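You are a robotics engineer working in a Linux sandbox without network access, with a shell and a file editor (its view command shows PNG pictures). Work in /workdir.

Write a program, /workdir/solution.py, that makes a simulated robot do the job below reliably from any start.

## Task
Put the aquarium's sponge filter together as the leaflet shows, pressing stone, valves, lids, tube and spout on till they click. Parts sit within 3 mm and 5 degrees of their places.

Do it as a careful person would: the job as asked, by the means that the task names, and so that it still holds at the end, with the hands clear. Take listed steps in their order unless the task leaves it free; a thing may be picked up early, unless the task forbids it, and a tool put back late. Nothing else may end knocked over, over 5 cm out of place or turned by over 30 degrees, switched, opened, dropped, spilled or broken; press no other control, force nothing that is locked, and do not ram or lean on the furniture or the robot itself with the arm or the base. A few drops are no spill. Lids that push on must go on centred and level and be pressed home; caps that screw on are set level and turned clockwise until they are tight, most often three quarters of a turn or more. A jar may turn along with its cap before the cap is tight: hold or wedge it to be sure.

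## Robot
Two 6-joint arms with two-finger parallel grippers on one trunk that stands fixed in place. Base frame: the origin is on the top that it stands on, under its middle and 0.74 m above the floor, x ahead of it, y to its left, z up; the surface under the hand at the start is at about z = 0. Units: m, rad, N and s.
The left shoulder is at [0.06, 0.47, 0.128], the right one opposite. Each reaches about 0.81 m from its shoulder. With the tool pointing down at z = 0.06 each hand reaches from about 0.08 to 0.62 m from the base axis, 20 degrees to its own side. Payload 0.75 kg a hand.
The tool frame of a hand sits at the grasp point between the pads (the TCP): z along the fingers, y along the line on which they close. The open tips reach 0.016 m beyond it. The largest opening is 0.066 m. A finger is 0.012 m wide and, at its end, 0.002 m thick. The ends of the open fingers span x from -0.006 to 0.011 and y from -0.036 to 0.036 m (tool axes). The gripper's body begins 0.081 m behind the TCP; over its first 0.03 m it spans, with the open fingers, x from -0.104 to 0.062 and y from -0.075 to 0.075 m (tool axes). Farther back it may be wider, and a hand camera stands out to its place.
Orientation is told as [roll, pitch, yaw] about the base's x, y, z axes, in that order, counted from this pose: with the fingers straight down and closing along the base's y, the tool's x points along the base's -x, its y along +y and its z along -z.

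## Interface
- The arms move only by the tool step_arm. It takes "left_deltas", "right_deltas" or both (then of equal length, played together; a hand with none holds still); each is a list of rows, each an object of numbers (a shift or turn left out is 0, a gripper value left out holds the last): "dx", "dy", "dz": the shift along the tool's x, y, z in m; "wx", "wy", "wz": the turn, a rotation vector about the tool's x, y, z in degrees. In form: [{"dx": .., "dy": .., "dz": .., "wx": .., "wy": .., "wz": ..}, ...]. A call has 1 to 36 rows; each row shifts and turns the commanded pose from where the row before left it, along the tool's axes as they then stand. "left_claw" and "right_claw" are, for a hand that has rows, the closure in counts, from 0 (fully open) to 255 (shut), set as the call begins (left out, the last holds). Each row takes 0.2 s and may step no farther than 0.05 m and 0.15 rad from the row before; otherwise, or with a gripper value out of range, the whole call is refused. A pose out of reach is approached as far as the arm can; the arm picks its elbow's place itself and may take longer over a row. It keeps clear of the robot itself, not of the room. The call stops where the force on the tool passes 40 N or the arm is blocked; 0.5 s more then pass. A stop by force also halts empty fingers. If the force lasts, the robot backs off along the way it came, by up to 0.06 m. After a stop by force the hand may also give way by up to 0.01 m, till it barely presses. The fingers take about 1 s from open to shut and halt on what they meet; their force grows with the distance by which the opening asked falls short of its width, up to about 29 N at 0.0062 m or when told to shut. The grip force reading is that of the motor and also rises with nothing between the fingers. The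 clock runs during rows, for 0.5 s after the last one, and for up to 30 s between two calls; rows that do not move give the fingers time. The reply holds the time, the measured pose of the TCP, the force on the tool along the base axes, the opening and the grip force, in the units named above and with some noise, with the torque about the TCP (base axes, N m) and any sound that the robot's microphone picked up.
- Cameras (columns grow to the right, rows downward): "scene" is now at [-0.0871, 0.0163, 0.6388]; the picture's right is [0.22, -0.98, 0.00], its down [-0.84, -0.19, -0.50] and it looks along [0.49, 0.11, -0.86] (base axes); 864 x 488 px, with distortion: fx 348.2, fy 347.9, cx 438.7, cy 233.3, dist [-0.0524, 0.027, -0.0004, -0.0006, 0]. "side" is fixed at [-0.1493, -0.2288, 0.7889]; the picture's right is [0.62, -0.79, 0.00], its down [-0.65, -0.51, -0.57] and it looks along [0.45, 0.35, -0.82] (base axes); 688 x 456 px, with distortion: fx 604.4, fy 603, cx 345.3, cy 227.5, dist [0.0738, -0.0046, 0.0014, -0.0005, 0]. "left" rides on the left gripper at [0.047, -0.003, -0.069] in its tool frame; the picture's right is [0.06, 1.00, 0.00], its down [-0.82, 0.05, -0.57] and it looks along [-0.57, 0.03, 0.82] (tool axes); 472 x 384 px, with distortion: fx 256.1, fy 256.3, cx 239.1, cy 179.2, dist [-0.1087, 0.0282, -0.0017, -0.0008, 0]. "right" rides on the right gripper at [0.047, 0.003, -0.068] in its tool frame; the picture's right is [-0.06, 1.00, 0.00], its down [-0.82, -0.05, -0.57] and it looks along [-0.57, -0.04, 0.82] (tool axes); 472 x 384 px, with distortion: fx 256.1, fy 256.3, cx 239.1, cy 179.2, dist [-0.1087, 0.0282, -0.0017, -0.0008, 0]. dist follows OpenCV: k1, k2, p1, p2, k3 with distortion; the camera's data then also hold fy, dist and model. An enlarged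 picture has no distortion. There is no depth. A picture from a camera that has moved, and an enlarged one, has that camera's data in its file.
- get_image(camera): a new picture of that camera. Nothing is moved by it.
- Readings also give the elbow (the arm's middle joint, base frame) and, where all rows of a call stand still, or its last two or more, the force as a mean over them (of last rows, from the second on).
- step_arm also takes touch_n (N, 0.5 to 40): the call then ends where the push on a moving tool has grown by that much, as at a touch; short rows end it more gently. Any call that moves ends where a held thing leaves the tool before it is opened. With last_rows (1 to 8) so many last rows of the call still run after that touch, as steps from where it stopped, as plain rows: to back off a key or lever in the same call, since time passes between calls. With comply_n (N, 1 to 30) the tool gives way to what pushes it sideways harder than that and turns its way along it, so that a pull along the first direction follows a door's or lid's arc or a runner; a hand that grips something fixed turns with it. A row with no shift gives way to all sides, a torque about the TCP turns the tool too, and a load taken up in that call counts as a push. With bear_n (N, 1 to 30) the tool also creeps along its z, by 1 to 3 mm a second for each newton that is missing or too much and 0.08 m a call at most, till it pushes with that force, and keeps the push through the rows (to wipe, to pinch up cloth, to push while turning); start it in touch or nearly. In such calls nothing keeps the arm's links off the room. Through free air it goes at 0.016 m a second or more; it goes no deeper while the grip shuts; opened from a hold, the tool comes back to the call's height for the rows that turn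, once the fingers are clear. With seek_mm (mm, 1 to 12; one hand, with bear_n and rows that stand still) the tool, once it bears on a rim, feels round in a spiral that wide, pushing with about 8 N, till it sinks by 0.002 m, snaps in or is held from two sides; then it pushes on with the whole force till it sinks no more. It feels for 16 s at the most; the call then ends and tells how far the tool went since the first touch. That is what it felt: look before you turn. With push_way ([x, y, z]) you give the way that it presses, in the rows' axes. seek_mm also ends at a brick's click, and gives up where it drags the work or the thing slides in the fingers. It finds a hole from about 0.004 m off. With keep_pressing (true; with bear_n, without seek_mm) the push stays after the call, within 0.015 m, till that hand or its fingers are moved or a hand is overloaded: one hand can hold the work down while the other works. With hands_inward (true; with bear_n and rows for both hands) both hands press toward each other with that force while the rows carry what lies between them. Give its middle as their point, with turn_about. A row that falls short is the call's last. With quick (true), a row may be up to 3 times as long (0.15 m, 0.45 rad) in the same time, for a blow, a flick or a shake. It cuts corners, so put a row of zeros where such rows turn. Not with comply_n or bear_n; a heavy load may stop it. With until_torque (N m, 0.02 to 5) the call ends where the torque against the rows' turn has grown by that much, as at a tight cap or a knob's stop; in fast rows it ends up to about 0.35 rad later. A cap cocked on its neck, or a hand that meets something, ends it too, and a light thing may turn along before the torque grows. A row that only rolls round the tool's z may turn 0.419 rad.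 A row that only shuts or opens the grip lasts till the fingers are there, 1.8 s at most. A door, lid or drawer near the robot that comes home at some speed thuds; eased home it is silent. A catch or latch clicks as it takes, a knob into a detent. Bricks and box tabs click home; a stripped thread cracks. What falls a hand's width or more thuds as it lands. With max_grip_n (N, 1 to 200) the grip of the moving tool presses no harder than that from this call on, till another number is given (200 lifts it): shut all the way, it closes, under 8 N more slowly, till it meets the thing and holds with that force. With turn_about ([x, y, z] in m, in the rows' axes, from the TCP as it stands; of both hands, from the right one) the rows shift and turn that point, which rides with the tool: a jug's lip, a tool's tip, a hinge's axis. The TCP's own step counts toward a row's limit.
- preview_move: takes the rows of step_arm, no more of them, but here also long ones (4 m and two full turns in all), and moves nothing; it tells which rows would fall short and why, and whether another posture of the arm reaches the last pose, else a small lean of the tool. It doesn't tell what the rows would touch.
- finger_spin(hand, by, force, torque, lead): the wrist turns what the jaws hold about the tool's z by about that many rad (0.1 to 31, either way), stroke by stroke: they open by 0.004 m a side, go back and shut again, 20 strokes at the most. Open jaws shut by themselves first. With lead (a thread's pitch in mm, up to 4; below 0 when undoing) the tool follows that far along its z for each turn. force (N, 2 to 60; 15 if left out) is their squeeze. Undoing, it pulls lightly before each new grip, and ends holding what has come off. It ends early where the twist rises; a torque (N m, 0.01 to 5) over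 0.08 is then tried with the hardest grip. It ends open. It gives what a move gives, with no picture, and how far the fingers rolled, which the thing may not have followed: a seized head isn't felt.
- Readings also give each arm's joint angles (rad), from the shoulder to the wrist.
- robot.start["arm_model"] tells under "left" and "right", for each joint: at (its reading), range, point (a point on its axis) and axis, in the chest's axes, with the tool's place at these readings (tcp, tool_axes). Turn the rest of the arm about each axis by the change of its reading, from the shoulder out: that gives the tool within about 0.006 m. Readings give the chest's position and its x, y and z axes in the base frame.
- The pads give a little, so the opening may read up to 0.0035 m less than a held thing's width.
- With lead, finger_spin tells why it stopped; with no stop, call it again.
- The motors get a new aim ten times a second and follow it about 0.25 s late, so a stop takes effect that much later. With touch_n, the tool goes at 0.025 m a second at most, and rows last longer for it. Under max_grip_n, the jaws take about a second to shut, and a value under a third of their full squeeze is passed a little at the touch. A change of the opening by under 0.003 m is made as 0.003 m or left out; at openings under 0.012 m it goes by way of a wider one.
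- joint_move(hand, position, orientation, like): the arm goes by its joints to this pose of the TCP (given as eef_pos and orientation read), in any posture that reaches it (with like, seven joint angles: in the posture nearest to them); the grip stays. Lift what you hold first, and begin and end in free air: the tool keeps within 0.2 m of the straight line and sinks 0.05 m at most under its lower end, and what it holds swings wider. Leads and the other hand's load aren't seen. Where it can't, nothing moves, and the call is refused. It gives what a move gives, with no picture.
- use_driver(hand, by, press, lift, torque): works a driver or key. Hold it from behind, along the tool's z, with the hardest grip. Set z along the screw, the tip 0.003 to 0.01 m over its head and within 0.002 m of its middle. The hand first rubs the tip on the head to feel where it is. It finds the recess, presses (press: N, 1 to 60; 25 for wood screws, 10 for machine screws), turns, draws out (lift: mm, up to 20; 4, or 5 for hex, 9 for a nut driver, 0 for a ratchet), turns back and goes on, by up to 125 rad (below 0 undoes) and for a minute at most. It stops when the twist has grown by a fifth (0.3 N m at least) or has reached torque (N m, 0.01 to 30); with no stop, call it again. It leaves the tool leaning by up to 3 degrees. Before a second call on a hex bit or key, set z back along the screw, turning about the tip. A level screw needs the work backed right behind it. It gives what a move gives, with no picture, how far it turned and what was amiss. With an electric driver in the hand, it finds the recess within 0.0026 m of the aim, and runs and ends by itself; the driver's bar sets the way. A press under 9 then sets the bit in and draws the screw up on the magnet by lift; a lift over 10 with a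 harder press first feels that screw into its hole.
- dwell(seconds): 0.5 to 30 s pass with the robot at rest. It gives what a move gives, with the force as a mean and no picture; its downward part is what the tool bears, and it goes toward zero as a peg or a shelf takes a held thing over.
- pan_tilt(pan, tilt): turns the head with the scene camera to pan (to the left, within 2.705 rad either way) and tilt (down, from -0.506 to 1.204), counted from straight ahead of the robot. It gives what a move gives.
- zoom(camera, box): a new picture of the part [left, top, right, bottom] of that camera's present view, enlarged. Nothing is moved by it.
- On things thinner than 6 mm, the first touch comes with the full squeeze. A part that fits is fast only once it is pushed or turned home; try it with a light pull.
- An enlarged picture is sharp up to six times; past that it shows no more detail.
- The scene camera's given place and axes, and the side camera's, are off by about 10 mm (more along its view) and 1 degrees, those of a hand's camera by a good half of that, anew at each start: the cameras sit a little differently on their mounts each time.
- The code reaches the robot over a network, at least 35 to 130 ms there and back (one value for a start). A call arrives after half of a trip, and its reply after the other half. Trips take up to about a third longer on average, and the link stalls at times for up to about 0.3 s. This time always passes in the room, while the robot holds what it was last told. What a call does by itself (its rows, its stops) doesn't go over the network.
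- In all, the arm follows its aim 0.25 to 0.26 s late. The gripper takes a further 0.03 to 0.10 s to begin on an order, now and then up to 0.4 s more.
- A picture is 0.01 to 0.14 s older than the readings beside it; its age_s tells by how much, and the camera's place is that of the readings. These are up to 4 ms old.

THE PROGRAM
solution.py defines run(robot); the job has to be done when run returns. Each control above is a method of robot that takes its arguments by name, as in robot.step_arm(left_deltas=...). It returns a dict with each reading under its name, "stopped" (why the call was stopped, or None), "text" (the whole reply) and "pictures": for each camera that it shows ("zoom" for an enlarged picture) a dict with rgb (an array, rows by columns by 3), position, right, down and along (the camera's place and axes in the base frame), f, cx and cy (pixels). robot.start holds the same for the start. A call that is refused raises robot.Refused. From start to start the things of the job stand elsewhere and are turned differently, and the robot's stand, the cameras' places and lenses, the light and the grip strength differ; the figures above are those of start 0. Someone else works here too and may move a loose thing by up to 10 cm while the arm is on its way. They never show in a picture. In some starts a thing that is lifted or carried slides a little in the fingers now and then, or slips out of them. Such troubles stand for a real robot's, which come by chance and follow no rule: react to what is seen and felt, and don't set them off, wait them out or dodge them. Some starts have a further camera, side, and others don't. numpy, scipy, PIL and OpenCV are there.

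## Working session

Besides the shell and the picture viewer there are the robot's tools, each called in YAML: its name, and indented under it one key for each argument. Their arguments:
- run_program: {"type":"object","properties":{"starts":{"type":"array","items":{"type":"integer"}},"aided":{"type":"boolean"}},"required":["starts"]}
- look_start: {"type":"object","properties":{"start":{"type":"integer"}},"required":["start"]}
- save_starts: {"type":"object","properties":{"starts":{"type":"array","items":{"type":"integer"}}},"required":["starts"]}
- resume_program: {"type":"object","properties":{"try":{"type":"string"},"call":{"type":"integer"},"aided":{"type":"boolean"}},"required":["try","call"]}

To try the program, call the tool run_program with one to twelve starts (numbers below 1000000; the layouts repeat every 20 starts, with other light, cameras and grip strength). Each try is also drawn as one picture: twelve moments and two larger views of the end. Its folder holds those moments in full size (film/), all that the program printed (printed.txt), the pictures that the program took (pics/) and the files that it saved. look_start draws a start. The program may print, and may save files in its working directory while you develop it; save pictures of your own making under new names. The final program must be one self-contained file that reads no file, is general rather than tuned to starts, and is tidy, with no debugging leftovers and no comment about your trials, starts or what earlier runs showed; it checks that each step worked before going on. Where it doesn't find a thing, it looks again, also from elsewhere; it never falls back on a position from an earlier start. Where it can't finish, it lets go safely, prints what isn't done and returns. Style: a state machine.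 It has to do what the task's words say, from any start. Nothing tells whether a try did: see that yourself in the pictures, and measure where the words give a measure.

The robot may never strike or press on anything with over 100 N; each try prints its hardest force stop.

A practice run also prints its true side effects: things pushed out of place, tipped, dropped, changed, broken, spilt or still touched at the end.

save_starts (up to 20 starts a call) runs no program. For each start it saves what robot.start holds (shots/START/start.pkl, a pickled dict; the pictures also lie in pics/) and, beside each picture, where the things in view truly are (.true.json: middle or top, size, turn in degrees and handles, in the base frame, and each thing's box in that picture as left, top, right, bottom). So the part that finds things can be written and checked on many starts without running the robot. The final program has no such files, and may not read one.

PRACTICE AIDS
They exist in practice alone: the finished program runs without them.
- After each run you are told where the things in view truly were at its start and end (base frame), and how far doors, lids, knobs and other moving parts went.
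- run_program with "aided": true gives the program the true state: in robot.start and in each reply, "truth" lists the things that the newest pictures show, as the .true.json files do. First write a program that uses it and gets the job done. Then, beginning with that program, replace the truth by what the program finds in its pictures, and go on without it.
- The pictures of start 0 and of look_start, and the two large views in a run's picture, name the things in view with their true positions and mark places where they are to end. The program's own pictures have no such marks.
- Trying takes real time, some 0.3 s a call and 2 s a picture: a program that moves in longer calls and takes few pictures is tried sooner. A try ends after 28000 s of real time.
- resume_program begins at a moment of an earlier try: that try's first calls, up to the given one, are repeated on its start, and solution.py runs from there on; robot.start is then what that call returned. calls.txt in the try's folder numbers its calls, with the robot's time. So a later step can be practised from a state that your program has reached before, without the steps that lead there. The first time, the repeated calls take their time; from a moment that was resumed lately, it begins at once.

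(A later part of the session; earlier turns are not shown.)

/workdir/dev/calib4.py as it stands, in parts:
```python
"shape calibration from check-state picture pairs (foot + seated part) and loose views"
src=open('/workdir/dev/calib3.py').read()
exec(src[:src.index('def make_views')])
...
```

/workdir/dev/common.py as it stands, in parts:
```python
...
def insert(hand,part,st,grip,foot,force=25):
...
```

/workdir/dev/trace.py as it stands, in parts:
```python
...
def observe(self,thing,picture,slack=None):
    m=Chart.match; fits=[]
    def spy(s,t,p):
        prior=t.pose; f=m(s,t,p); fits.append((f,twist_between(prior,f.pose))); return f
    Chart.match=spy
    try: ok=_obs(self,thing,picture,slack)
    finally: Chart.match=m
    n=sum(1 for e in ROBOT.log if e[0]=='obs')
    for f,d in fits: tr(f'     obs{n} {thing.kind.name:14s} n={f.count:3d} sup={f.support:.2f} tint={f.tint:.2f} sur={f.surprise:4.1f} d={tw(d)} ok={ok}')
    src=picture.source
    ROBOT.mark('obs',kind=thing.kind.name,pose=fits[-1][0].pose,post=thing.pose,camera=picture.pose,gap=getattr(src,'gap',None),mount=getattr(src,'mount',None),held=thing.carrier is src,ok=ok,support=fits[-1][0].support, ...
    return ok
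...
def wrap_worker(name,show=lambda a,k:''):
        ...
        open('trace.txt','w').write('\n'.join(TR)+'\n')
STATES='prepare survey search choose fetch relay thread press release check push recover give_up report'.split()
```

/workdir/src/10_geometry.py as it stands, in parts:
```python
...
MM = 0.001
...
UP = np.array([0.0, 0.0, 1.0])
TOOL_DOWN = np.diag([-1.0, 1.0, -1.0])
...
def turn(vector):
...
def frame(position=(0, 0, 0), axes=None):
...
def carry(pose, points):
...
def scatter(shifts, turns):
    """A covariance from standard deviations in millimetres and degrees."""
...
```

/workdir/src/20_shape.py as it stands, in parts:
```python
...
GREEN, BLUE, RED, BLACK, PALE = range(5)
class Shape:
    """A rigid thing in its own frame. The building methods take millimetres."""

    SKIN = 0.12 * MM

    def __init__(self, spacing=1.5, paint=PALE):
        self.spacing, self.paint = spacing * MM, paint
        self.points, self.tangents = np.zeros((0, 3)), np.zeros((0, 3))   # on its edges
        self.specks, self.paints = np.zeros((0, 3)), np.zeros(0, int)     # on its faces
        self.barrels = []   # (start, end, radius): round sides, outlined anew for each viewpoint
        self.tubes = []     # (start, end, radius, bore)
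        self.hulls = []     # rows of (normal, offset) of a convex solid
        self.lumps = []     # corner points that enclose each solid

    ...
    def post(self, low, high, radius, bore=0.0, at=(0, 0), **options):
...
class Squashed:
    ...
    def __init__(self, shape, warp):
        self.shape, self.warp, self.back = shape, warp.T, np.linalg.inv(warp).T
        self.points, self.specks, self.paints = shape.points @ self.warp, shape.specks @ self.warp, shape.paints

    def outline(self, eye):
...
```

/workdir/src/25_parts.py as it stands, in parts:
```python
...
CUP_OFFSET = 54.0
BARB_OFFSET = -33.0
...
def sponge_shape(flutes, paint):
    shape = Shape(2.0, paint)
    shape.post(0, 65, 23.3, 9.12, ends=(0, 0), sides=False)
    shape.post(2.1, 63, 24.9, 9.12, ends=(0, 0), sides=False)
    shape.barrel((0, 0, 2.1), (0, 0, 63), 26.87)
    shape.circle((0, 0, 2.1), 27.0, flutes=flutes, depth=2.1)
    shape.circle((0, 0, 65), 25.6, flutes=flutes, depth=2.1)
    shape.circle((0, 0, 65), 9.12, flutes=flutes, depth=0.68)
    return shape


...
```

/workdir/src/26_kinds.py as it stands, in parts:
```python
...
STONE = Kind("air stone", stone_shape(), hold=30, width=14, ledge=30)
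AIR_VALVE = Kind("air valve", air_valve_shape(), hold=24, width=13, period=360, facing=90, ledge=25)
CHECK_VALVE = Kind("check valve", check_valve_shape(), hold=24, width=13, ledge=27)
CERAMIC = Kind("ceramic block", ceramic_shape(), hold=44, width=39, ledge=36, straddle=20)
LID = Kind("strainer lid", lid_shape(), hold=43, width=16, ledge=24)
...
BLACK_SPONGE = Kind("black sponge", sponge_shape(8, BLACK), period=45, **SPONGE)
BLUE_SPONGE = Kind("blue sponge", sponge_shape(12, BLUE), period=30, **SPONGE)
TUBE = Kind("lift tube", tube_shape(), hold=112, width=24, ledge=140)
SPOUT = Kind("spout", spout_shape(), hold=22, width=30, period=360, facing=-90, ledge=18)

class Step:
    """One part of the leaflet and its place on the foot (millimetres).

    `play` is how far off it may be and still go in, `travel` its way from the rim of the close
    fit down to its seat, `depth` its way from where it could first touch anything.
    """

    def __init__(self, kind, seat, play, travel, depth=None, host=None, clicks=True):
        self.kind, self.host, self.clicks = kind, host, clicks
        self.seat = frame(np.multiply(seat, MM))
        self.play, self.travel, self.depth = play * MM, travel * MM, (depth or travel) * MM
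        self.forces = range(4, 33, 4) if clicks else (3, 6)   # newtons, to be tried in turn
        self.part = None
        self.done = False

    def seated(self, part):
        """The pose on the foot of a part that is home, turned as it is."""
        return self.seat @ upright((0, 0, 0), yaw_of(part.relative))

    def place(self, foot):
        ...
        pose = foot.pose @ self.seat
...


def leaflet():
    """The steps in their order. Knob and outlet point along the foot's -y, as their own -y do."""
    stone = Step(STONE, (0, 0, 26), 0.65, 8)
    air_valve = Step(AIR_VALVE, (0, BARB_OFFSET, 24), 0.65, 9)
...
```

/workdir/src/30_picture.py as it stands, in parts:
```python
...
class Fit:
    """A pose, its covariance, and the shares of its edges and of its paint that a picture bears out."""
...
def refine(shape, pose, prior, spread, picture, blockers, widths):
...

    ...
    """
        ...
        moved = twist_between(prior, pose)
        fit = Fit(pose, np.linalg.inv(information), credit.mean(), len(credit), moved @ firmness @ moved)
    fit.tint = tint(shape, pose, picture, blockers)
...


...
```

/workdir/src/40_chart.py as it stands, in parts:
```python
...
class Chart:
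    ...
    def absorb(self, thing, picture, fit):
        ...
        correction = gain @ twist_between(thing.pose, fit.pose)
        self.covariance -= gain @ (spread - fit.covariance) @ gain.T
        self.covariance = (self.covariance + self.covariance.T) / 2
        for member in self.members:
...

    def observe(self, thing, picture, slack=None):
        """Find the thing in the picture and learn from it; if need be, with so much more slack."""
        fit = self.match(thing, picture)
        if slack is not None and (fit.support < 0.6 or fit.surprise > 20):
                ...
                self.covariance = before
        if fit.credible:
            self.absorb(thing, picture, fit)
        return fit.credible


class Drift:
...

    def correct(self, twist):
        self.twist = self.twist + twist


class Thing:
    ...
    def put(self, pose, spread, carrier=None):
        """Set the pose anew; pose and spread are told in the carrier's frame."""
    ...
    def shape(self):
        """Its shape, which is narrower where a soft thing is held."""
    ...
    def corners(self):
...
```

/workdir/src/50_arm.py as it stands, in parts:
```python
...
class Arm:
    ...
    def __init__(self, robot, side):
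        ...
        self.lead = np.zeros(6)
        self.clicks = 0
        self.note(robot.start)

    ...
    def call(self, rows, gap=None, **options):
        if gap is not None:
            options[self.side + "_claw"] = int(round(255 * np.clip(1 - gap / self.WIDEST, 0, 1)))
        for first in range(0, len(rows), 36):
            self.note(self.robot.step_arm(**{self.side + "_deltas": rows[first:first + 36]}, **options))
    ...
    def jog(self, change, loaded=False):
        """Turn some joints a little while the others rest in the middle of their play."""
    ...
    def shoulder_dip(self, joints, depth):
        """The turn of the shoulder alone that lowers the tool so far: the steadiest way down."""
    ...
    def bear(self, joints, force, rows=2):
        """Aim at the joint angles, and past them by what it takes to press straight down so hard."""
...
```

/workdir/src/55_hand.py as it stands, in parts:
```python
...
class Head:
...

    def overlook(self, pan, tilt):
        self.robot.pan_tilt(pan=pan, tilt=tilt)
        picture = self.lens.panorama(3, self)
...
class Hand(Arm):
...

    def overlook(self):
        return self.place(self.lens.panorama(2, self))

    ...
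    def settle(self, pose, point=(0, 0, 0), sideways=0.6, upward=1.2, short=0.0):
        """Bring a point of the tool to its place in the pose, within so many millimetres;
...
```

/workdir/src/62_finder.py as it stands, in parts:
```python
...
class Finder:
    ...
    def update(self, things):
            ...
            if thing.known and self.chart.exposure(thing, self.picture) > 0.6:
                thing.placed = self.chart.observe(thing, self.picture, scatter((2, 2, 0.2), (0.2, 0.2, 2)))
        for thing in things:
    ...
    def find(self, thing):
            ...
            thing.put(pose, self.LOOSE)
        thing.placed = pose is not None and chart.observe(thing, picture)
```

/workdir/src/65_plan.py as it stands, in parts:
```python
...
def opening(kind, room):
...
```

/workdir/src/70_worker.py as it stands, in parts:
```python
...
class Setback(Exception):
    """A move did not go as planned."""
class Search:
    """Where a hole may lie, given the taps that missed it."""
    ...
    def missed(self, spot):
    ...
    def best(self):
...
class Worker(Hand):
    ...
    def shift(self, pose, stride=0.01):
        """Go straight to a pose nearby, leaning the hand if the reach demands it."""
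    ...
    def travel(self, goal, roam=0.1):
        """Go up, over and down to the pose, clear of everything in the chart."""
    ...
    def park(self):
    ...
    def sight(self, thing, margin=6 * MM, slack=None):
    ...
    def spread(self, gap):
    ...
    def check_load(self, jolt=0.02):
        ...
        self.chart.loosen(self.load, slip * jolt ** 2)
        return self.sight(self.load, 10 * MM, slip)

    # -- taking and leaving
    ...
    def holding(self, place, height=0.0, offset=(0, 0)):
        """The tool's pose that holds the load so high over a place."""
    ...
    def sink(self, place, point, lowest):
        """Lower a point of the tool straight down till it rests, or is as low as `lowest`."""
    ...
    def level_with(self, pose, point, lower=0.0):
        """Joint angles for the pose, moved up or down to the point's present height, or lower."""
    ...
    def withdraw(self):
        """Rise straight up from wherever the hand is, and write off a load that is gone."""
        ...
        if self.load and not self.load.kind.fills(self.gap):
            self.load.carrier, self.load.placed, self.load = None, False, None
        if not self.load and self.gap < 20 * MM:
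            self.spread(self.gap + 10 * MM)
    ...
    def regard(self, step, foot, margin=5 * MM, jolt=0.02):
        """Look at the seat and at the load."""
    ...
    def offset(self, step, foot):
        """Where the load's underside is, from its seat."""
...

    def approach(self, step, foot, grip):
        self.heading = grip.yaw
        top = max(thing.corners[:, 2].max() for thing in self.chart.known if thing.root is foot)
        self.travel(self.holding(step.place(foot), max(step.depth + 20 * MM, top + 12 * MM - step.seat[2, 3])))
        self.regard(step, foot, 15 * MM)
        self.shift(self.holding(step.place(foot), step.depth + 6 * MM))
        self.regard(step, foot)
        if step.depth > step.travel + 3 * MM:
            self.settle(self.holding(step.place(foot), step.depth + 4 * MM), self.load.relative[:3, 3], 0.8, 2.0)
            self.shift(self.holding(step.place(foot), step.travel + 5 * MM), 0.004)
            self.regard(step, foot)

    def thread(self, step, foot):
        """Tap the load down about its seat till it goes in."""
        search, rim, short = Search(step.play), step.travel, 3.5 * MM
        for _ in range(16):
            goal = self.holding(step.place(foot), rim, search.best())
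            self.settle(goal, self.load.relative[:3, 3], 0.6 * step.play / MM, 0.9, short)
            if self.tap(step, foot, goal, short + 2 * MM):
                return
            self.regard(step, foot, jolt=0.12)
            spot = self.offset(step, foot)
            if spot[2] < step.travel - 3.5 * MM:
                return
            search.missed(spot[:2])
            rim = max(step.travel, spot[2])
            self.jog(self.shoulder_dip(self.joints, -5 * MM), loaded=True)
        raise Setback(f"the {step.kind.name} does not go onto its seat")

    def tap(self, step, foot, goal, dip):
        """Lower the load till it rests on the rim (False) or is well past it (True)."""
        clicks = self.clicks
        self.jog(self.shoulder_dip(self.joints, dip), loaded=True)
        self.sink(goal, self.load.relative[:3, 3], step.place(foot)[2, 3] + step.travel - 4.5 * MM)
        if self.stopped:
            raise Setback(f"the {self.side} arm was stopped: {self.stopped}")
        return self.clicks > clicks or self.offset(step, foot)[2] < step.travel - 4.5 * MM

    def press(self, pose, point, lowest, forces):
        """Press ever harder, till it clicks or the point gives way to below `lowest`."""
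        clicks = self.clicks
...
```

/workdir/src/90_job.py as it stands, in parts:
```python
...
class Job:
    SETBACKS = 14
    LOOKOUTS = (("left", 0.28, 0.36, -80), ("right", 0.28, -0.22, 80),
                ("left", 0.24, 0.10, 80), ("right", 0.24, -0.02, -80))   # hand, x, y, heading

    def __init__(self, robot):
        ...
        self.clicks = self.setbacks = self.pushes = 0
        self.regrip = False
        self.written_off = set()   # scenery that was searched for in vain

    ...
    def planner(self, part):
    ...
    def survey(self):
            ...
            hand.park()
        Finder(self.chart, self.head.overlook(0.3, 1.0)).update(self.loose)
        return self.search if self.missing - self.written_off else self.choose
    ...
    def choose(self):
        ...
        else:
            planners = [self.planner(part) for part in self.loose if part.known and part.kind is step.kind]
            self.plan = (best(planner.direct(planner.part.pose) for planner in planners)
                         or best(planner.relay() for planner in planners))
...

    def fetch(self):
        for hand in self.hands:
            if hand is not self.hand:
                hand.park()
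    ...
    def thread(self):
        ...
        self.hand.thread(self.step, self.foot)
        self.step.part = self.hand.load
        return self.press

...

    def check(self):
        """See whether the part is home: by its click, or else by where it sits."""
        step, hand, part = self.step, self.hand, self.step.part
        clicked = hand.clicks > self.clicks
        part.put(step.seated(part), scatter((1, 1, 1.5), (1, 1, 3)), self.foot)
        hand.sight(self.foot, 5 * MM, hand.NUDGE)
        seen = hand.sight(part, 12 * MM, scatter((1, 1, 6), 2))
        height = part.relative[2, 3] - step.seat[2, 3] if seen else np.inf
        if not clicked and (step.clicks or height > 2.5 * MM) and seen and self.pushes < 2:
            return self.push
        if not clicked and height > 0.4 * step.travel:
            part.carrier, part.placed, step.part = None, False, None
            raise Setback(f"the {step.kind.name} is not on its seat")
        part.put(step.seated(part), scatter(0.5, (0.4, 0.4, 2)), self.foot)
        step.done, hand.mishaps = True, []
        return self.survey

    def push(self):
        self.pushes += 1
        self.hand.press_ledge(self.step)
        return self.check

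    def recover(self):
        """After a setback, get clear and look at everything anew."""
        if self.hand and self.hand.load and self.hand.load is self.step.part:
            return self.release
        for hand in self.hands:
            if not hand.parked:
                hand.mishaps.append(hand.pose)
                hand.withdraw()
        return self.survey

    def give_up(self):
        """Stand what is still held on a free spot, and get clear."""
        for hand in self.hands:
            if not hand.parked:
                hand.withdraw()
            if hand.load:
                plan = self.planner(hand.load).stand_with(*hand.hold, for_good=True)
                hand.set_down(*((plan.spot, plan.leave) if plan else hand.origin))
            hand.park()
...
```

View /tmp/m.png

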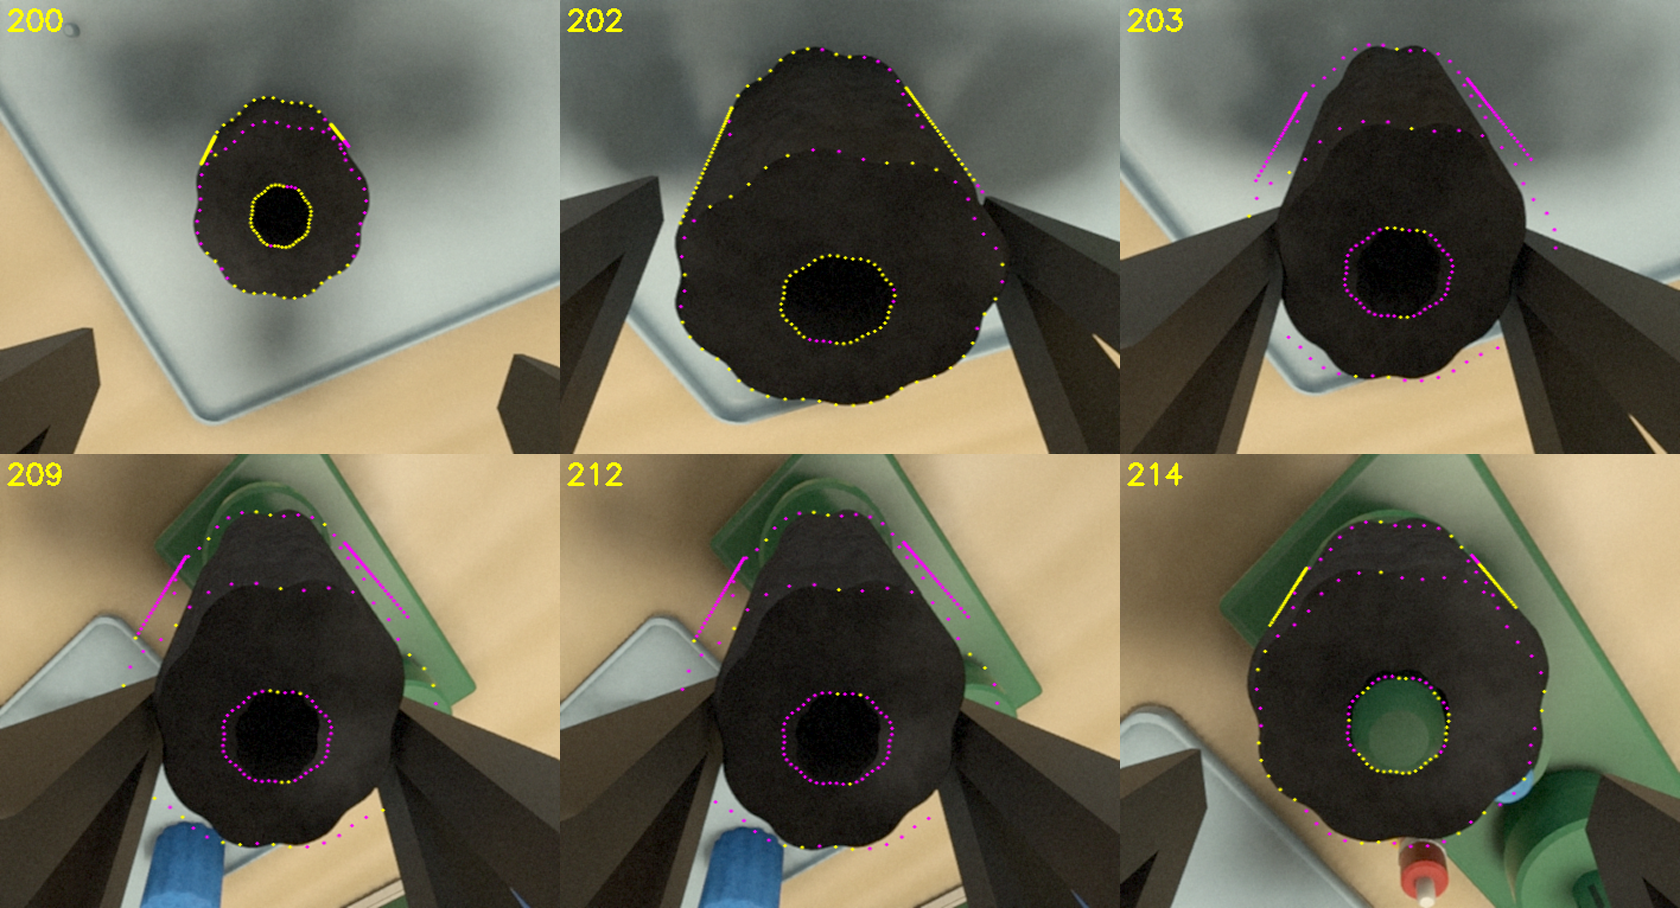

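```bash
cd /workdir; cp -r src bak/src_018pre; python3 - <<'E'
import sys; sys.path.insert(0,'/workdir/dev'); from sub import sub
sub('src/20_shape.py','''    SKIN = 0.12 * MM
''','''    SKIN = 0.12 * MM
    crisp = 1.0   # the share of its edges that a true match can be expected to show
''')
sub('src/20_shape.py','''        self.points, self.specks, self.paints = shape.points @ self.warp, shape.specks @ self.warp, shape.paints
''','''        self.points, self.specks = shape.points @ self.warp, shape.specks @ self.warp
        self.paints, self.crisp = shape.paints, shape.crisp
''')
sub('src/25_parts.py','''    shape = Shape(2.0, paint)
    shape.post(0, 65''','''    shape = Shape(2.0, paint)
    shape.crisp = 0.75 if paint == BLACK else 0.85
    shape.post(0, 65''')
sub('src/30_picture.py','''        fit = Fit(pose, np.linalg.inv(information), credit.mean(), len(credit), moved @ firmness @ moved)''',
'''        fit = Fit(pose, np.linalg.inv(information), credit.mean() / shape.crisp, len(credit), moved @ firmness @ moved)''')
sub('src/40_chart.py','''        self.covariance -= gain @ (spread - fit.covariance) @ gain.T
''','''        trust = np.interp(fit.support, (0.42, 0.55), (0.7, 1.0))
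        self.covariance -= trust * gain @ (spread - fit.covariance) @ gain.T
''')
sub('src/40_chart.py','''        """Find the thing in the picture and learn from it; if need be, with so much more slack."""''',
'''        """Find the thing in the picture and learn from it; if need be, with so much more slack.
        Tells how well it matched: 0 where it was not found."""''')
sub('src/40_chart.py','''        if fit.credible:
            self.absorb(thing, picture, fit)
        return fit.credible
''','''        if not fit.credible:
            return 0.0
        self.absorb(thing, picture, fit)
        return fit.support
''')
sub('src/62_finder.py','''thing.placed = self.chart.observe(thing, self.picture, scatter((2, 2, 0.2), (0.2, 0.2, 2)))''',
'''thing.placed = self.chart.observe(thing, self.picture, scatter((2, 2, 0.2), (0.2, 0.2, 2))) > 0''')
sub('src/62_finder.py','''pose is not None and chart.observe(thing, picture)''','''pose is not None and chart.observe(thing, picture) > 0''')

# steps with rims
s=open('src/26_kinds.py').read()
a=s.index('class Step:'); b=s.index('        self.forces')
s=s[:a]+'''class Step:
    """One part of the leaflet and its place on the foot (millimetres).

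    `rims` are the edges that it has to pass on its way down: for each, how high over its seat it
    would rest on it, and how far off it may be and still go by.
    """

    def __init__(self, kind, seat, rims, host=None, clicks=True):
        self.kind, self.host, self.clicks = kind, host, clicks
        self.seat, self.rims = frame(np.multiply(seat, MM)), np.multiply(rims, MM)
        self.depth, self.travel = self.rims[[0, -1], 0]
'''+s[b:]
a=s.index('    stone = Step(')
s=s[:a]+'''    stone = Step(STONE, (0, 0, 26), [(8, 0.65)])
    air_valve = Step(AIR_VALVE, (0, BARB_OFFSET, 24), [(9, 0.65)])
    check_valve = Step(CHECK_VALVE, (0, BARB_OFFSET, 50), [(8, 0.65)], air_valve)
    sides = (-CUP_OFFSET, CUP_OFFSET)
    ceramics = [Step(CERAMIC, (x, 0, 12), [(26, 1.2)], clicks=False) for x in sides]
    lids = [Step(LID, (x, 0, 30), [(18, 2.0), (8, 0.8)]) for x in sides]
    sponges = [Step(kind, (x, 0, 53), [(72, 1.6), (65, 1.5)], lid, clicks=False)
               for kind, x, lid in zip((BLACK_SPONGE, BLUE_SPONGE), sides, lids)]
    tube = Step(TUBE, (0, 0, 26), [(30, 1.6), (10, 0.9)])
    spout = Step(SPOUT, (0, 0, 152), [(14, 0.8)], tube)
    return [stone, air_valve, check_valve, *ceramics, *lids, *sponges, tube, spout]
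'''
s=s.replace('hold=112, width=24, ledge=140','hold=112, width=24, ledge=118')
open('src/26_kinds.py','w').write(s)

s=open('src/70_worker.py').read()
s=s.replace('''        return self.sight(self.load, 10 * MM, slip)
''','''        if self.sight(self.load, 10 * MM, slip) < 0.56:
            self.sight(self.load, 30 * MM, 9 * slip)
''')
a=s.index('    def approach(')
s=s[:a]+'''    def approach(self, step, foot, grip):
        self.heading = grip.yaw
        top = max(thing.corners[:, 2].max() for thing in self.chart.known if thing.root is foot)
        self.travel(self.holding(step.place(foot), max(step.depth + 20 * MM, top + 12 * MM - step.seat[2, 3])))
        self.regard(step, foot, 15 * MM)
        self.shift(self.holding(step.place(foot), step.depth + 6 * MM))

    def thread(self, step, foot):
        """Bring the load down past each rim on its way to the seat."""
        for rim, play in step.rims:
            place = step.place(foot)
            self.sink(self.holding(place), self.load.relative[:3, 3], place[2, 3] + rim + 9 * MM)
            self.regard(step, foot)
            if self.offset(step, foot)[2] > rim - 3.5 * MM:
                self.enter(step, foot, rim, play)

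    def enter(self, step, foot, rim, play):
        """Tap the load down about the middle of a rim till it goes by."""
        search, height, short = Search(play), rim, 3.5 * MM
        for _ in range(16):
            goal = self.holding(step.place(foot), height, search.best())
            self.settle(goal, self.load.relative[:3, 3], 0.6 * play / MM, 0.9, short)
            clicks = self.clicks
            self.jog(self.shoulder_dip(self.joints, short + 2 * MM), loaded=True)
            self.sink(goal, self.load.relative[:3, 3], step.place(foot)[2, 3] + rim - 4.5 * MM)
            if self.stopped:
                raise Setback(f"the {self.side} arm was stopped: {self.stopped}")
            if self.clicks > clicks or self.offset(step, foot)[2] < rim - 4.5 * MM:
                return
            self.regard(step, foot, jolt=0.12)
            spot = self.offset(step, foot)
            if spot[2] < rim - 3.5 * MM:
                return
            search.missed(spot[:2])
            height = max(rim, spot[2])
            self.jog(self.shoulder_dip(self.joints, -5 * MM), loaded=True)
        raise Setback(f"the {step.kind.name} does not go onto its seat")

    def press(self, pose, point, lowest, forces):
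        """Press ever harder, till it clicks or the point gives way to below `lowest`."""
        clicks = self.clicks
        self.sink(pose, point, lowest)
        for force in forces:
            if self.clicks > clicks or self.stopped or carry(self.pose, point)[2] < lowest:
                break
            self.bear(self.level_with(pose, point), force)

    def press_load(self, step, foot):
        place = step.place(foot)
        pose = self.holding(place, 0.0, self.offset(step, foot)[:2])
        self.press(pose, self.load.relative[:3, 3], place[2, 3] - 7 * MM, step.forces)

    def press_ledge(self, step, foot):
        """Press a part that sits on its seat home with the fingertips."""
        part, kind = step.part, step.kind
        above = kind.height - kind.ledge + 8 * MM

        def tool(height=0.0):
            spot = carry(part.pose, (0, 0, kind.ledge)) + height * UP
            return frame(spot, turn(self.heading * UP) @ TOOL_DOWN) @ frame(-self.TIP)

        if self.parked:
            self.travel(tool(above + 10 * MM))
            self.sight(foot, 15 * MM, self.NUDGE)
            self.sight(part, 12 * MM)
        self.settle(tool(above), self.TIP, 1.0, 2.0)
        self.sink(tool(), self.TIP, carry(tool(7 * MM), self.TIP)[2])
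        self.settle(tool(4 * MM), self.TIP, 0.7, 1.0)
        self.call([{}] * 5, gap=kind.straddle)
        self.press(tool(), self.TIP, step.seat[2, 3] + kind.ledge - 8 * MM, step.forces)
        self.bear(self.joints, 0, rows=3)
        if kind.ledge < kind.height - 3 * MM:
            self.spread(self.gap + 10 * MM)
        self.shift(tool(above))
        self.spread(opening(kind, 10 * MM))
'''
open('src/70_worker.py','w').write(s)

s=open('src/90_job.py').read()
a=s.index('    def check(self):'); b=s.index('    def give_up')
s=s[:a]+'''    def check(self):
        """See whether the part is home: by its click, or else by where it sits."""
        step, hand, part = self.step, self.hand, self.step.part
        clicked = hand.clicks > self.clicks
        part.put(step.seated(part), scatter((1, 1, 1.5), (1, 1, 3)), self.foot)
        hand.sight(self.foot, 5 * MM, hand.NUDGE)
        if not hand.sight(part, 12 * MM, self.MISFIT) and not clicked:
            return self.inspect
        return self.judge

    def inspect(self):
        """Look from the head for a part that the hand does not see on its seat."""
        self.hand.park()
        picture, part = self.head.overlook(), self.step.part
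        self.chart.observe(self.foot, picture, self.hand.NUDGE)
        if not self.chart.observe(part, picture, 4 * self.MISFIT):
            part.lose()
            self.step.part = None
            raise Setback(f"the {part.kind.name} is not on its seat")
        return self.judge

    def judge(self):
        """Go on to the next step, press again, or take the part off for a new try."""
        step, part = self.step, self.step.part
        height = part.relative[2, 3] - step.seat[2, 3]
        if self.hand.clicks == self.clicks and (step.clicks or height > 2.5 * MM):
            if self.pushes < 2:
                return self.push
            if not step.retried or height > 2.5 * MM:
                step.retried = True
                part.put(part.pose, scatter(1.5, 1.0))
                raise Setback(f"the {step.kind.name} does not go home")
        part.put(step.seated(part), scatter(0.5, (0.4, 0.4, 2)), self.foot)
        step.done, self.hand.mishaps = True, []
        return self.survey

    def push(self):
        self.pushes += 1
        self.hand.press_ledge(self.step, self.foot)
        return self.check

    def recover(self):
        """After a setback, get clear and look at everything anew."""
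        if self.threaded and self.hand.load:
            return self.release
        for hand in self.hands:
            if not hand.parked:
                hand.mishaps.append(hand.pose)
                hand.withdraw()
        return self.check if self.step and self.step.part and self.step.part.carrier is self.foot else self.survey

'''+s[b:]
open('src/90_job.py','w').write(s)
E
grep -n "tap" dev/trace.py
```

```text
47:wrap_worker('settle'); wrap_worker('tap'); wrap_worker('bear',lambda a,k:f'({a[1]})'); wrap_worker('travel'); wrap_worker('spread'); wrap_worker('regard'); wrap_worker('pick')
```

```bash
cd /workdir; python3 - <<'E'
import sys; sys.path.insert(0,'/workdir/dev'); from sub import sub
sub('src/90_job.py','''            if not step.retried or height > 2.5 * MM:
                step.retried = True
                part.put(part.pose, scatter(1.5, 1.0))
                raise Setback(f"the {step.kind.name} does not go home")
''','''            part.put(part.pose, scatter(1.5, 1.0))
            raise Setback(f"the {step.kind.name} does not go home")
''')
sub('src/90_job.py','''    SETBACKS = 14
''','''    SETBACKS = 14
    MISFIT = scatter((1, 1, 6), (2, 2, 12))   # how a part that is not home may sit on its seat
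''')
sub('src/90_job.py','''        self.regrip = False
        self.written_off''','''        self.regrip = self.threaded = False
        self.written_off''')
sub('src/90_job.py','''self.head.overlook(0.3, 1.0)''','''self.head.overlook()''')
sub('src/55_hand.py','''    def overlook(self, pan, tilt):
        self.robot.pan_tilt(pan=pan, tilt=tilt)''','''    def overlook(self):
        self.robot.pan_tilt(pan=0.3, tilt=1.0)''')
sub('src/90_job.py','''            planners = [self.planner(part) for part in self.loose if part.known and part.kind is step.kind]
''','''            parts = [part for part in self.loose if part.known and part.kind is step.kind]
            planners = [self.planner(part) for part in ([step.part] if step.part in parts else parts)]
''')
sub('src/90_job.py','''    def fetch(self):
        for hand''','''    def fetch(self):
        self.threaded = False
        for hand''')
sub('src/90_job.py','''        self.step.part = self.hand.load
        return self.press''','''        self.step.part, self.threaded = self.hand.load, True
        return self.press''')
sub('src/40_chart.py','''    def correct(self, twist):
        self.relative =''','''    def lose(self):
        self.carrier, self.placed = None, False

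    def correct(self, twist):
        self.relative =''')
sub('src/70_worker.py','''            self.load.carrier, self.load.placed, self.load = None, False, None
        if not self.load and self.gap < 20 * MM:''','''            self.load.lose()
            self.load = None
        if not self.load and self.shut:''')
sub('src/50_arm.py','''        if gap is not None:
''','''        if gap is not None:
            self.shut = gap == 0
''')
sub('src/50_arm.py','''        self.clicks = 0
''','''        self.clicks, self.shut = 0, False
''')
sub('src/70_worker.py','''        if self.parked:
            self.travel(tool(above + 10 * MM))
            self.sight(foot, 15 * MM, self.NUDGE)
            self.sight(part, 12 * MM)
''','''        self.travel(tool(above + 8 * MM), roam=0)
        self.sight(foot, 15 * MM, self.NUDGE)
        self.sight(part, 12 * MM)
''')
sub('dev/trace.py',"wrap_worker('tap')","wrap_worker('enter',lambda a,k:f'({a[2]*1e3:.0f})')")
sub('dev/trace.py',"check push","check inspect judge push")
sub('dev/trace.py',"ok={ok}')","ok={ok>0}')")
E
sed -n '/def check_load/,/def pick/p' src/70_worker.py; grep -n "check_load" src/*; python3 dev/build.py 99 dev/logw.py dev/aid.py dev/trace.py; python3 -c "import solution"
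```

```text
    def check_load(self, jolt=0.02):
        """Make sure that the thing is still in the fingers, and see how it sits there."""
        kind = self.load.kind
        if not kind.fills(self.gap):
            raise Setback(f"the {kind.name} is no longer in the fingers")
        to_origin = lever(self.load.relative[:3, 3] - PINCH)
        slip = to_origin @ self.SLIP @ to_origin.T
        self.chart.loosen(self.load, slip * jolt ** 2)
        if self.sight(self.load, 10 * MM, slip) < 0.56:
            self.sight(self.load, 30 * MM, 9 * slip)

    # -- taking and leaving

    def pick(self, part, grip):
src/70_worker.py:103:    def check_load(self, jolt=0.02):
src/70_worker.py:137:        self.check_load()
src/70_worker.py:196:        self.check_load()
src/70_worker.py:213:        self.check_load(jolt)
```

run_program:
  starts: [47,48,49,50]
  aided: true

```text
start 47: the program ran to its end; ended at 1424 s after 834 calls; force stops 0; side effects: none; picture: runs/018_start47/film.png
truly, at the start (base frame, m): weighted filter foot middle [0.221, 0.133, 0.019], turned -162.0 degrees; ceramic block middle [0.365, 0.173, 0.018], turned 125.0 degrees; black coarse sponge middle [0.341, 0.322, 0.037], turned -106.0 degrees; ceramic block middle [0.307, -0.002, 0.022], turned -91.0 degrees; blue fine sponge middle [0.363, -0.053, 0.037], turned -91.0 degrees; strainer lid middle [0.293, 0.408, 0.052], turned -87.0 degrees; strainer lid middle [0.312, -0.119, 0.052], turned -91.0 degrees; air stone middle [0.221, 0.408, 0.019], turned -87.0 degrees; lift tube middle [0.241, -0.019, 0.074], turned -91.0 degrees; outlet spout middle [0.231, -0.099, 0.028], turned -91.0 degrees; air valve middle [0.221, 0.346, 0.021], turned -87.0 degrees; check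 valve middle [0.227, 0.284, 0.023], turned -87.0 degrees; rinsing tray middle [0.301, -0.06, 0.011], turned -91.0 degrees; filter leaflet middle [0.592, 0.065, 0.133], turned -90.0 degrees; small parts tray middle [0.284, 0.349, 0.006], turned -87.0 degrees
truly, at the end (base frame, m): weighted filter foot middle [0.221, 0.133, 0.019], turned -162.0 degrees; ceramic block middle [0.272, 0.149, 0.03], turned 125.0 degrees; black coarse sponge middle [0.338, 0.323, 0.037], turned -106.0 degrees; ceramic block middle [0.446, 0.157, 0.02], turned 1.0 degrees; blue fine sponge middle [0.363, -0.053, 0.037], turned -91.0 degrees; strainer lid middle [0.291, 0.41, 0.052], turned -88.0 degrees; strainer lid middle [0.312, -0.119, 0.052], turned -91.0 degrees; air stone middle [0.221, 0.133, 0.041], turned -149.0 degrees; lift tube middle [0.241, -0.019, 0.074], turned -91.0 degrees; outlet spout middle [0.231, -0.099, 0.028], turned -91.0 degrees; air valve middle [0.21, 0.167, 0.041], turned -162.0 degrees; check valve middle [0.21, 0.164, 0.069], turned -106.0 degrees; green soccer jersey middle [0.153, 0.826, 0.032], its own corners (two of the hem, then the upper outer ends) [[0.161, 0.808, 0.021], [0.167, 0.829, 0.001], [0.093, 0.845, 0.001], [0.257, 0.85, 0.007]], the middle of its top edge [0.156, 0.888, 0.001], 19% lying open; small parts tray middle [0.281, 0.351, 0.006], turned -88.0 degrees
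Setback: the ceramic block is not where it was
Setback: the left arm was stopped: stopped in row 9 (left hand): the held thing left the tool; the commanded pose is now the measured one
Setback: no way is seen to bring the ceramic block
Setback: no way is seen to bring the ceramic block
Setback: no way is seen to bring the ceramic block
Setback: no way is seen to bring the ceramic block
Setback: no way is seen to bring the ceramic block
Setback: no way is seen to bring the ceramic block
Setback: no way is seen to bring the ceramic block
Setback: no way is seen to bring the ceramic block
Setback: no way is seen to bring the ceramic block
Setback: no way is seen to bring the ceramic block
Setback: no way is seen to bring the ceramic block
Setback: no way is seen to bring the ceramic block
Not done: ceramic block
Not done: strainer lid
Not done: strainer lid
Not done: black sponge
Not done: blue sponge
Not done: lift tube
Not done: spout

start 48: the program ran to its end; ended at 1235 s after 856 calls; force stops 0; side effects: none; picture: runs/018_start48/film.png
truly, at the start (base frame, m): weighted filter foot middle [0.293, 0.105, 0.019], turned -1.0 degrees; ceramic block middle [0.366, 0.22, 0.018], turned -62.0 degrees; black coarse sponge middle [0.307, 0.326, 0.037], turned -103.0 degrees; ceramic block middle [0.309, -0.026, 0.022], turned -93.0 degrees; blue fine sponge middle [0.363, -0.079, 0.037], turned -93.0 degrees; strainer lid middle [0.312, 0.402, 0.052], turned -93.0 degrees; strainer lid middle [0.31, -0.142, 0.052], turned -93.0 degrees; air stone middle [0.24, 0.409, 0.019], turned -93.0 degrees; lift tube middle [0.243, -0.041, 0.074], turned -93.0 degrees; outlet spout middle [0.23, -0.12, 0.028], turned -93.0 degrees; air valve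 middle [0.234, 0.347, 0.021], turned -93.0 degrees; check valve middle [0.234, 0.285, 0.023], turned -93.0 degrees; rinsing tray middle [0.301, -0.084, 0.011], turned -93.0 degrees; filter leaflet middle [0.599, 0.087, 0.133], turned -90.0 degrees; small parts tray middle [0.297, 0.345, 0.006], turned -93.0 degrees
truly, at the end (base frame, m): weighted filter foot middle [0.293, 0.105, 0.019], turned -1.0 degrees; ceramic block middle [0.239, 0.106, 0.03], turned -62.0 degrees; black coarse sponge middle [0.239, 0.106, 0.086], turned -118.0 degrees; ceramic block middle [0.347, 0.104, 0.03], turned 46.0 degrees; blue fine sponge middle [0.346, 0.104, 0.086], turned -16.0 degrees; strainer lid middle [0.239, 0.106, 0.078], turned -79.0 degrees; strainer lid middle [0.347, 0.103, 0.078], turned -15.0 degrees; air stone middle [0.293, 0.105, 0.041], turned -150.0 degrees; lift tube middle [0.293, 0.105, 0.096], turned -32.0 degrees; outlet spout middle [0.293, 0.096, 0.176], turned -1.0 degrees; air valve middle [0.292, 0.069, 0.041], turned -1.0 degrees; check valve middle [0.292, 0.072, 0.069], turned -17.0 degrees; green soccer jersey middle [0.153, 0.826, 0.032], its own corners (two of the hem, then the upper outer ends) [[0.161, 0.808, 0.021], [0.167, 0.829, 0.001], [0.093, 0.845, 0.001], [0.257, 0.85, 0.007]], the middle of its top edge [0.156, 0.888, 0.001], 19% lying open; small parts tray middle [0.295, 0.345, 0.006], turned -92.0 degrees
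Setback: the ceramic block is not where it was

start 49: the program ran to its end; ended at 1136 s after 884 calls; force stops 0; side effects: none; picture: runs/018_start49/film.png
truly, at the start (base frame, m): weighted filter foot middle [0.223, 0.124, 0.019], turned 41.0 degrees; ceramic block middle [0.412, 0.143, 0.018], turned -26.0 degrees; black coarse sponge middle [0.308, 0.317, 0.037], turned 145.0 degrees; ceramic block middle [0.311, -0.028, 0.022], turned -91.0 degrees; blue fine sponge middle [0.367, -0.079, 0.037], turned -91.0 degrees; strainer lid middle [0.304, 0.405, 0.052], turned -95.0 degrees; strainer lid middle [0.316, -0.144, 0.052], turned -91.0 degrees; air stone middle [0.233, 0.416, 0.019], turned -95.0 degrees; lift tube middle [0.246, -0.045, 0.074], turned -91.0 degrees; outlet spout middle [0.236, -0.125, 0.028], turned -91.0 degrees; air valve middle [0.225, 0.355, 0.021], turned -95.0 degrees; check valve middle [0.221, 0.293, 0.023], turned -95.0 degrees; rinsing tray middle [0.305, -0.086, 0.011], turned -91.0 degrees; filter leaflet middle [0.618, 0.068, 0.133], turned -92.0 degrees; small parts tray middle [0.287, 0.349, 0.006], turned -95.0 degrees
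truly, at the end (base frame, m): weighted filter foot middle [0.223, 0.124, 0.019], turned 41.0 degrees; ceramic block middle [0.182, 0.088, 0.03], turned -111.0 degrees; black coarse sponge middle [0.182, 0.089, 0.086], turned 91.0 degrees; ceramic block middle [0.263, 0.16, 0.03], turned -76.0 degrees; blue fine sponge middle [0.264, 0.159, 0.086], turned -9.0 degrees; strainer lid middle [0.182, 0.089, 0.078], turned -169.0 degrees; strainer lid middle [0.264, 0.159, 0.078], turned -1.0 degrees; air stone middle [0.223, 0.124, 0.041], turned -149.0 degrees; lift tube middle [0.223, 0.124, 0.096], turned -151.0 degrees; outlet spout middle [0.102, -0.058, 0.024], turned -31.0 degrees; air valve middle [0.246, 0.097, 0.041], turned 41.0 degrees; check valve middle [0.244, 0.099, 0.069], turned -95.0 degrees; green soccer jersey middle [0.153, 0.826, 0.032], its own corners (two of the hem, then the upper outer ends) [[0.161, 0.808, 0.021], [0.167, 0.829, 0.001], [0.093, 0.845, 0.001], [0.257, 0.85, 0.007]], the middle of its top edge [0.156, 0.888, 0.001], 19% lying open; small parts tray middle [0.285, 0.352, 0.006], turned -96.0 degrees
Setback: the left arm finds no free way
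Setback: the left arm finds no free way
Setback: the left arm finds no free way
Setback: the left arm finds no free way
Setback: the left arm finds no free way
Setback: the left arm finds no free way
Setback: the left arm finds no free way
Setback: the left arm finds no free way
Setback: the left arm finds no free way
Setback: the left arm finds no free way
Setback: the left arm finds no free way
Setback: the left arm finds no free way
Setback: the left arm finds no free way
Setback: the left arm finds no free way
Not done: spout

start 50: the program ran to its end; ended at 1214 s after 918 calls; force stops 0; side effects: none; picture: runs/018_start50/film.png
truly, at the start (base frame, m): weighted filter foot middle [0.26, 0.061, 0.019], turned 88.0 degrees; ceramic block middle [0.378, 0.078, 0.018], turned 18.0 degrees; black coarse sponge middle [0.359, 0.277, 0.037], turned -96.0 degrees; ceramic block middle [0.305, -0.087, 0.022], turned -90.0 degrees; blue fine sponge middle [0.362, -0.137, 0.037], turned -90.0 degrees; strainer lid middle [0.316, 0.348, 0.052], turned -96.0 degrees; strainer lid middle [0.312, -0.203, 0.052], turned -90.0 degrees; air stone middle [0.244, 0.359, 0.019], turned -96.0 degrees; lift tube middle [0.24, -0.105, 0.074], turned -90.0 degrees; outlet spout middle [0.231, -0.185, 0.028], turned -90.0 degrees; air valve middle [0.235, 0.298, 0.021], turned -96.0 degrees; check valve middle [0.232, 0.236, 0.023], turned -96.0 degrees; rinsing tray middle [0.3, -0.145, 0.011], turned -90.0 degrees; filter leaflet middle [0.6, 0.082, 0.133], turned -82.0 degrees; small parts tray middle [0.298, 0.291, 0.006], turned -96.0 degrees
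truly, at the end (base frame, m): weighted filter foot middle [0.26, 0.061, 0.019], turned 88.0 degrees; ceramic block middle [0.258, 0.008, 0.03], turned 77.0 degrees; black coarse sponge middle [0.258, 0.007, 0.086], turned 134.0 degrees; ceramic block middle [0.262, 0.114, 0.03], turned -60.0 degrees; blue fine sponge middle [0.261, 0.115, 0.086], turned -14.0 degrees; strainer lid middle [0.262, 0.115, 0.078], turned -125.0 degrees; strainer lid middle [0.258, 0.007, 0.078], turned -76.0 degrees; air stone middle [0.26, 0.061, 0.041], turned -106.0 degrees; lift tube middle [0.26, 0.061, 0.096], turned -75.0 degrees; outlet spout middle [0.268, 0.061, 0.176], turned 88.0 degrees; air valve middle [0.296, 0.06, 0.041], turned 88.0 degrees; check valve middle [0.293, 0.06, 0.069], turned -99.0 degrees; green soccer jersey middle [0.152, 0.776, 0.032], its own corners (two of the hem, then the upper outer ends) [[0.161, 0.758, 0.021], [0.167, 0.779, 0.001], [0.092, 0.795, 0.001], [0.257, 0.8, 0.007]], the middle of its top edge [0.156, 0.838, 0.001], 19% lying open
```

```bash
cd /workdir; grep -n -E "^==|!!|PRINT|find " runs/018_start47/trace.txt | cut -c1-170 | sed -n 15,90p
```

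```text
30:   find lift tube True [250.01 -21.56   4.  ] -0 0.69/0.99 0.41/0.88 0.32/1.00 T(241,-19,b4,tilt0,yaw-91)
32:   find air stone True [232.19 406.76   4.01] 0 0.80/0.92 0.44/0.34 0.39/0.00 T(221,408,b4,tilt0,yaw-87)
34:   find check valve True [237.24 282.89   3.96] -0 0.77/0.66 0.27/0.27 T(227,284,b4,tilt0,yaw-87)
35:== choose air stone t=14 call=15
37:== fetch air stone t=14 call=15
48:== thread air stone t=64 call=29
63:== press air stone t=92 call=47
69:   !! left ['heard: snap'] None
71:== release air stone t=99 call=53
74:== check air stone t=104 call=56
77:== judge air stone t=104 call=58
78:== survey air valve t=104 call=58
94:== choose air valve t=114 call=70
96:== fetch air valve t=114 call=70
108:== thread air valve t=145 call=87
120:== press air valve t=160 call=98
127:   !! left ['heard: snap'] None
129:== release air valve t=168 call=105
132:== check air valve t=173 call=108
136:== judge air valve t=173 call=110
137:== survey check valve t=173 call=110
154:== choose check valve t=184 call=122
156:== fetch check valve t=184 call=122
167:== thread check valve t=211 call=136
181:== press check valve t=239 call=160
187:   !! left ['heard: snap'] None
189:== release check valve t=246 call=166
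192:== check check valve t=250 call=169
195:== judge check valve t=250 call=171
196:== survey ceramic block t=250 call=171
210:== choose ceramic block t=260 call=183
212:== fetch ceramic block t=260 call=183
223:== thread ceramic block t=287 call=197
242:== press ceramic block t=316 call=223
255:== release ceramic block t=330 call=235
258:== check ceramic block t=334 call=238
261:== judge ceramic block t=334 call=240
262:== survey ceramic block t=334 call=240
275:== choose ceramic block t=344 call=252
277:== fetch ceramic block t=344 call=252
288:== relay ceramic block t=381 call=266
299:== survey ceramic block t=399 call=278
312:== choose ceramic block t=409 call=290
314:== fetch ceramic block t=409 call=290
321:PRINT Setback: the ceramic block is not where it was
322:== recover ceramic block t=426 call=296
323:== survey ceramic block t=431 call=298
338:   find ceramic block True [455.62 119.94  -0.05] -0 0.65/0.92 0.38/0.98 0.36/1.00 T(451,118,b0,tilt0,yaw-36)
339:== choose ceramic block t=439 call=310
341:== fetch ceramic block t=439 call=310
352:== thread ceramic block t=468 call=324
353:   !! left ['heard: thud'] stopped in row 9 (left hand): the held thing left the tool; the commanded pose is now the measured one
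354:PRINT Setback: the left arm was stopped: stopped in row 9 (left hand): the held thing left the tool; the commanded pose is now the measured one
355:== recover ceramic block t=471 call=325
357:== survey ceramic block t=475 call=328
369:   find ceramic block False [ 367.6  -101.91    4.  ] 0 0.39/0.95 0.36/0.96 0.34/1.00 T(272,149,b12,tilt0,yaw125)
370:== search ceramic block t=484 call=340
383:   find ceramic block False [112.43 388.44  -0.  ] 0 0.35/0.99 0.27/0.99 0.24/1.00 T(272,149,b12,tilt0,yaw125)
397:   find ceramic block False [457.57 159.9   -0.  ] 0 0.43/0.96 0.40/0.98 0.35/0.96 T(446,157,b-7,tilt90,yaw1)
405:   find ceramic block False [332.37  34.66   4.  ] 0 0.33/0.98 0.29/0.99 0.26/1.00 T(272,149,b12,tilt0,yaw125)
413:   find ceramic block False [ 103.77 -314.7    -0.  ] 0 0.43/1.00 0.29/1.00 0.24/1.00 T(272,149,b12,tilt0,yaw125)
415:== choose ceramic block t=567 call=372
416:PRINT Setback: no way is seen to bring the ceramic block
417:== recover ceramic block t=567 call=372
418:== survey ceramic block t=567 call=372
429:   find ceramic block False [242.49  15.22   4.  ] 0 0.39/0.96 0.39/0.95 0.30/1.00 T(272,149,b12,tilt0,yaw125)
430:== search ceramic block t=568 call=382
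442:   find ceramic block False [315.62 -58.11   4.  ] 0 0.36/0.99 0.27/0.99 0.26/1.00 T(272,149,b12,tilt0,yaw125)
455:   find ceramic block False [283.2  750.04  -0.  ] 0 0.40/0.96 0.34/0.98 0.30/0.98 T(272,149,b12,tilt0,yaw125)
463:   find ceramic block False [336.07 491.29  -0.  ] 0 0.33/0.97 0.27/1.00 0.27/0.97 T(272,149,b12,tilt0,yaw125)
472:   find ceramic block False [ 371.37 -116.06    4.  ] 0 0.25/1.00 0.23/1.00 0.23/1.00 T(446,157,b-7,tilt90,yaw1)
474:== choose ceramic block t=645 call=414
475:PRINT Setback: no way is seen to bring the ceramic block
476:== recover ceramic block t=645 call=414
477:== survey ceramic block t=645 call=414
488:   find ceramic block False [ 364.3  -102.74    4.  ] 0 0.39/0.96 0.38/0.96 0.32/0.99 T(272,149,b12,tilt0,yaw125)
```

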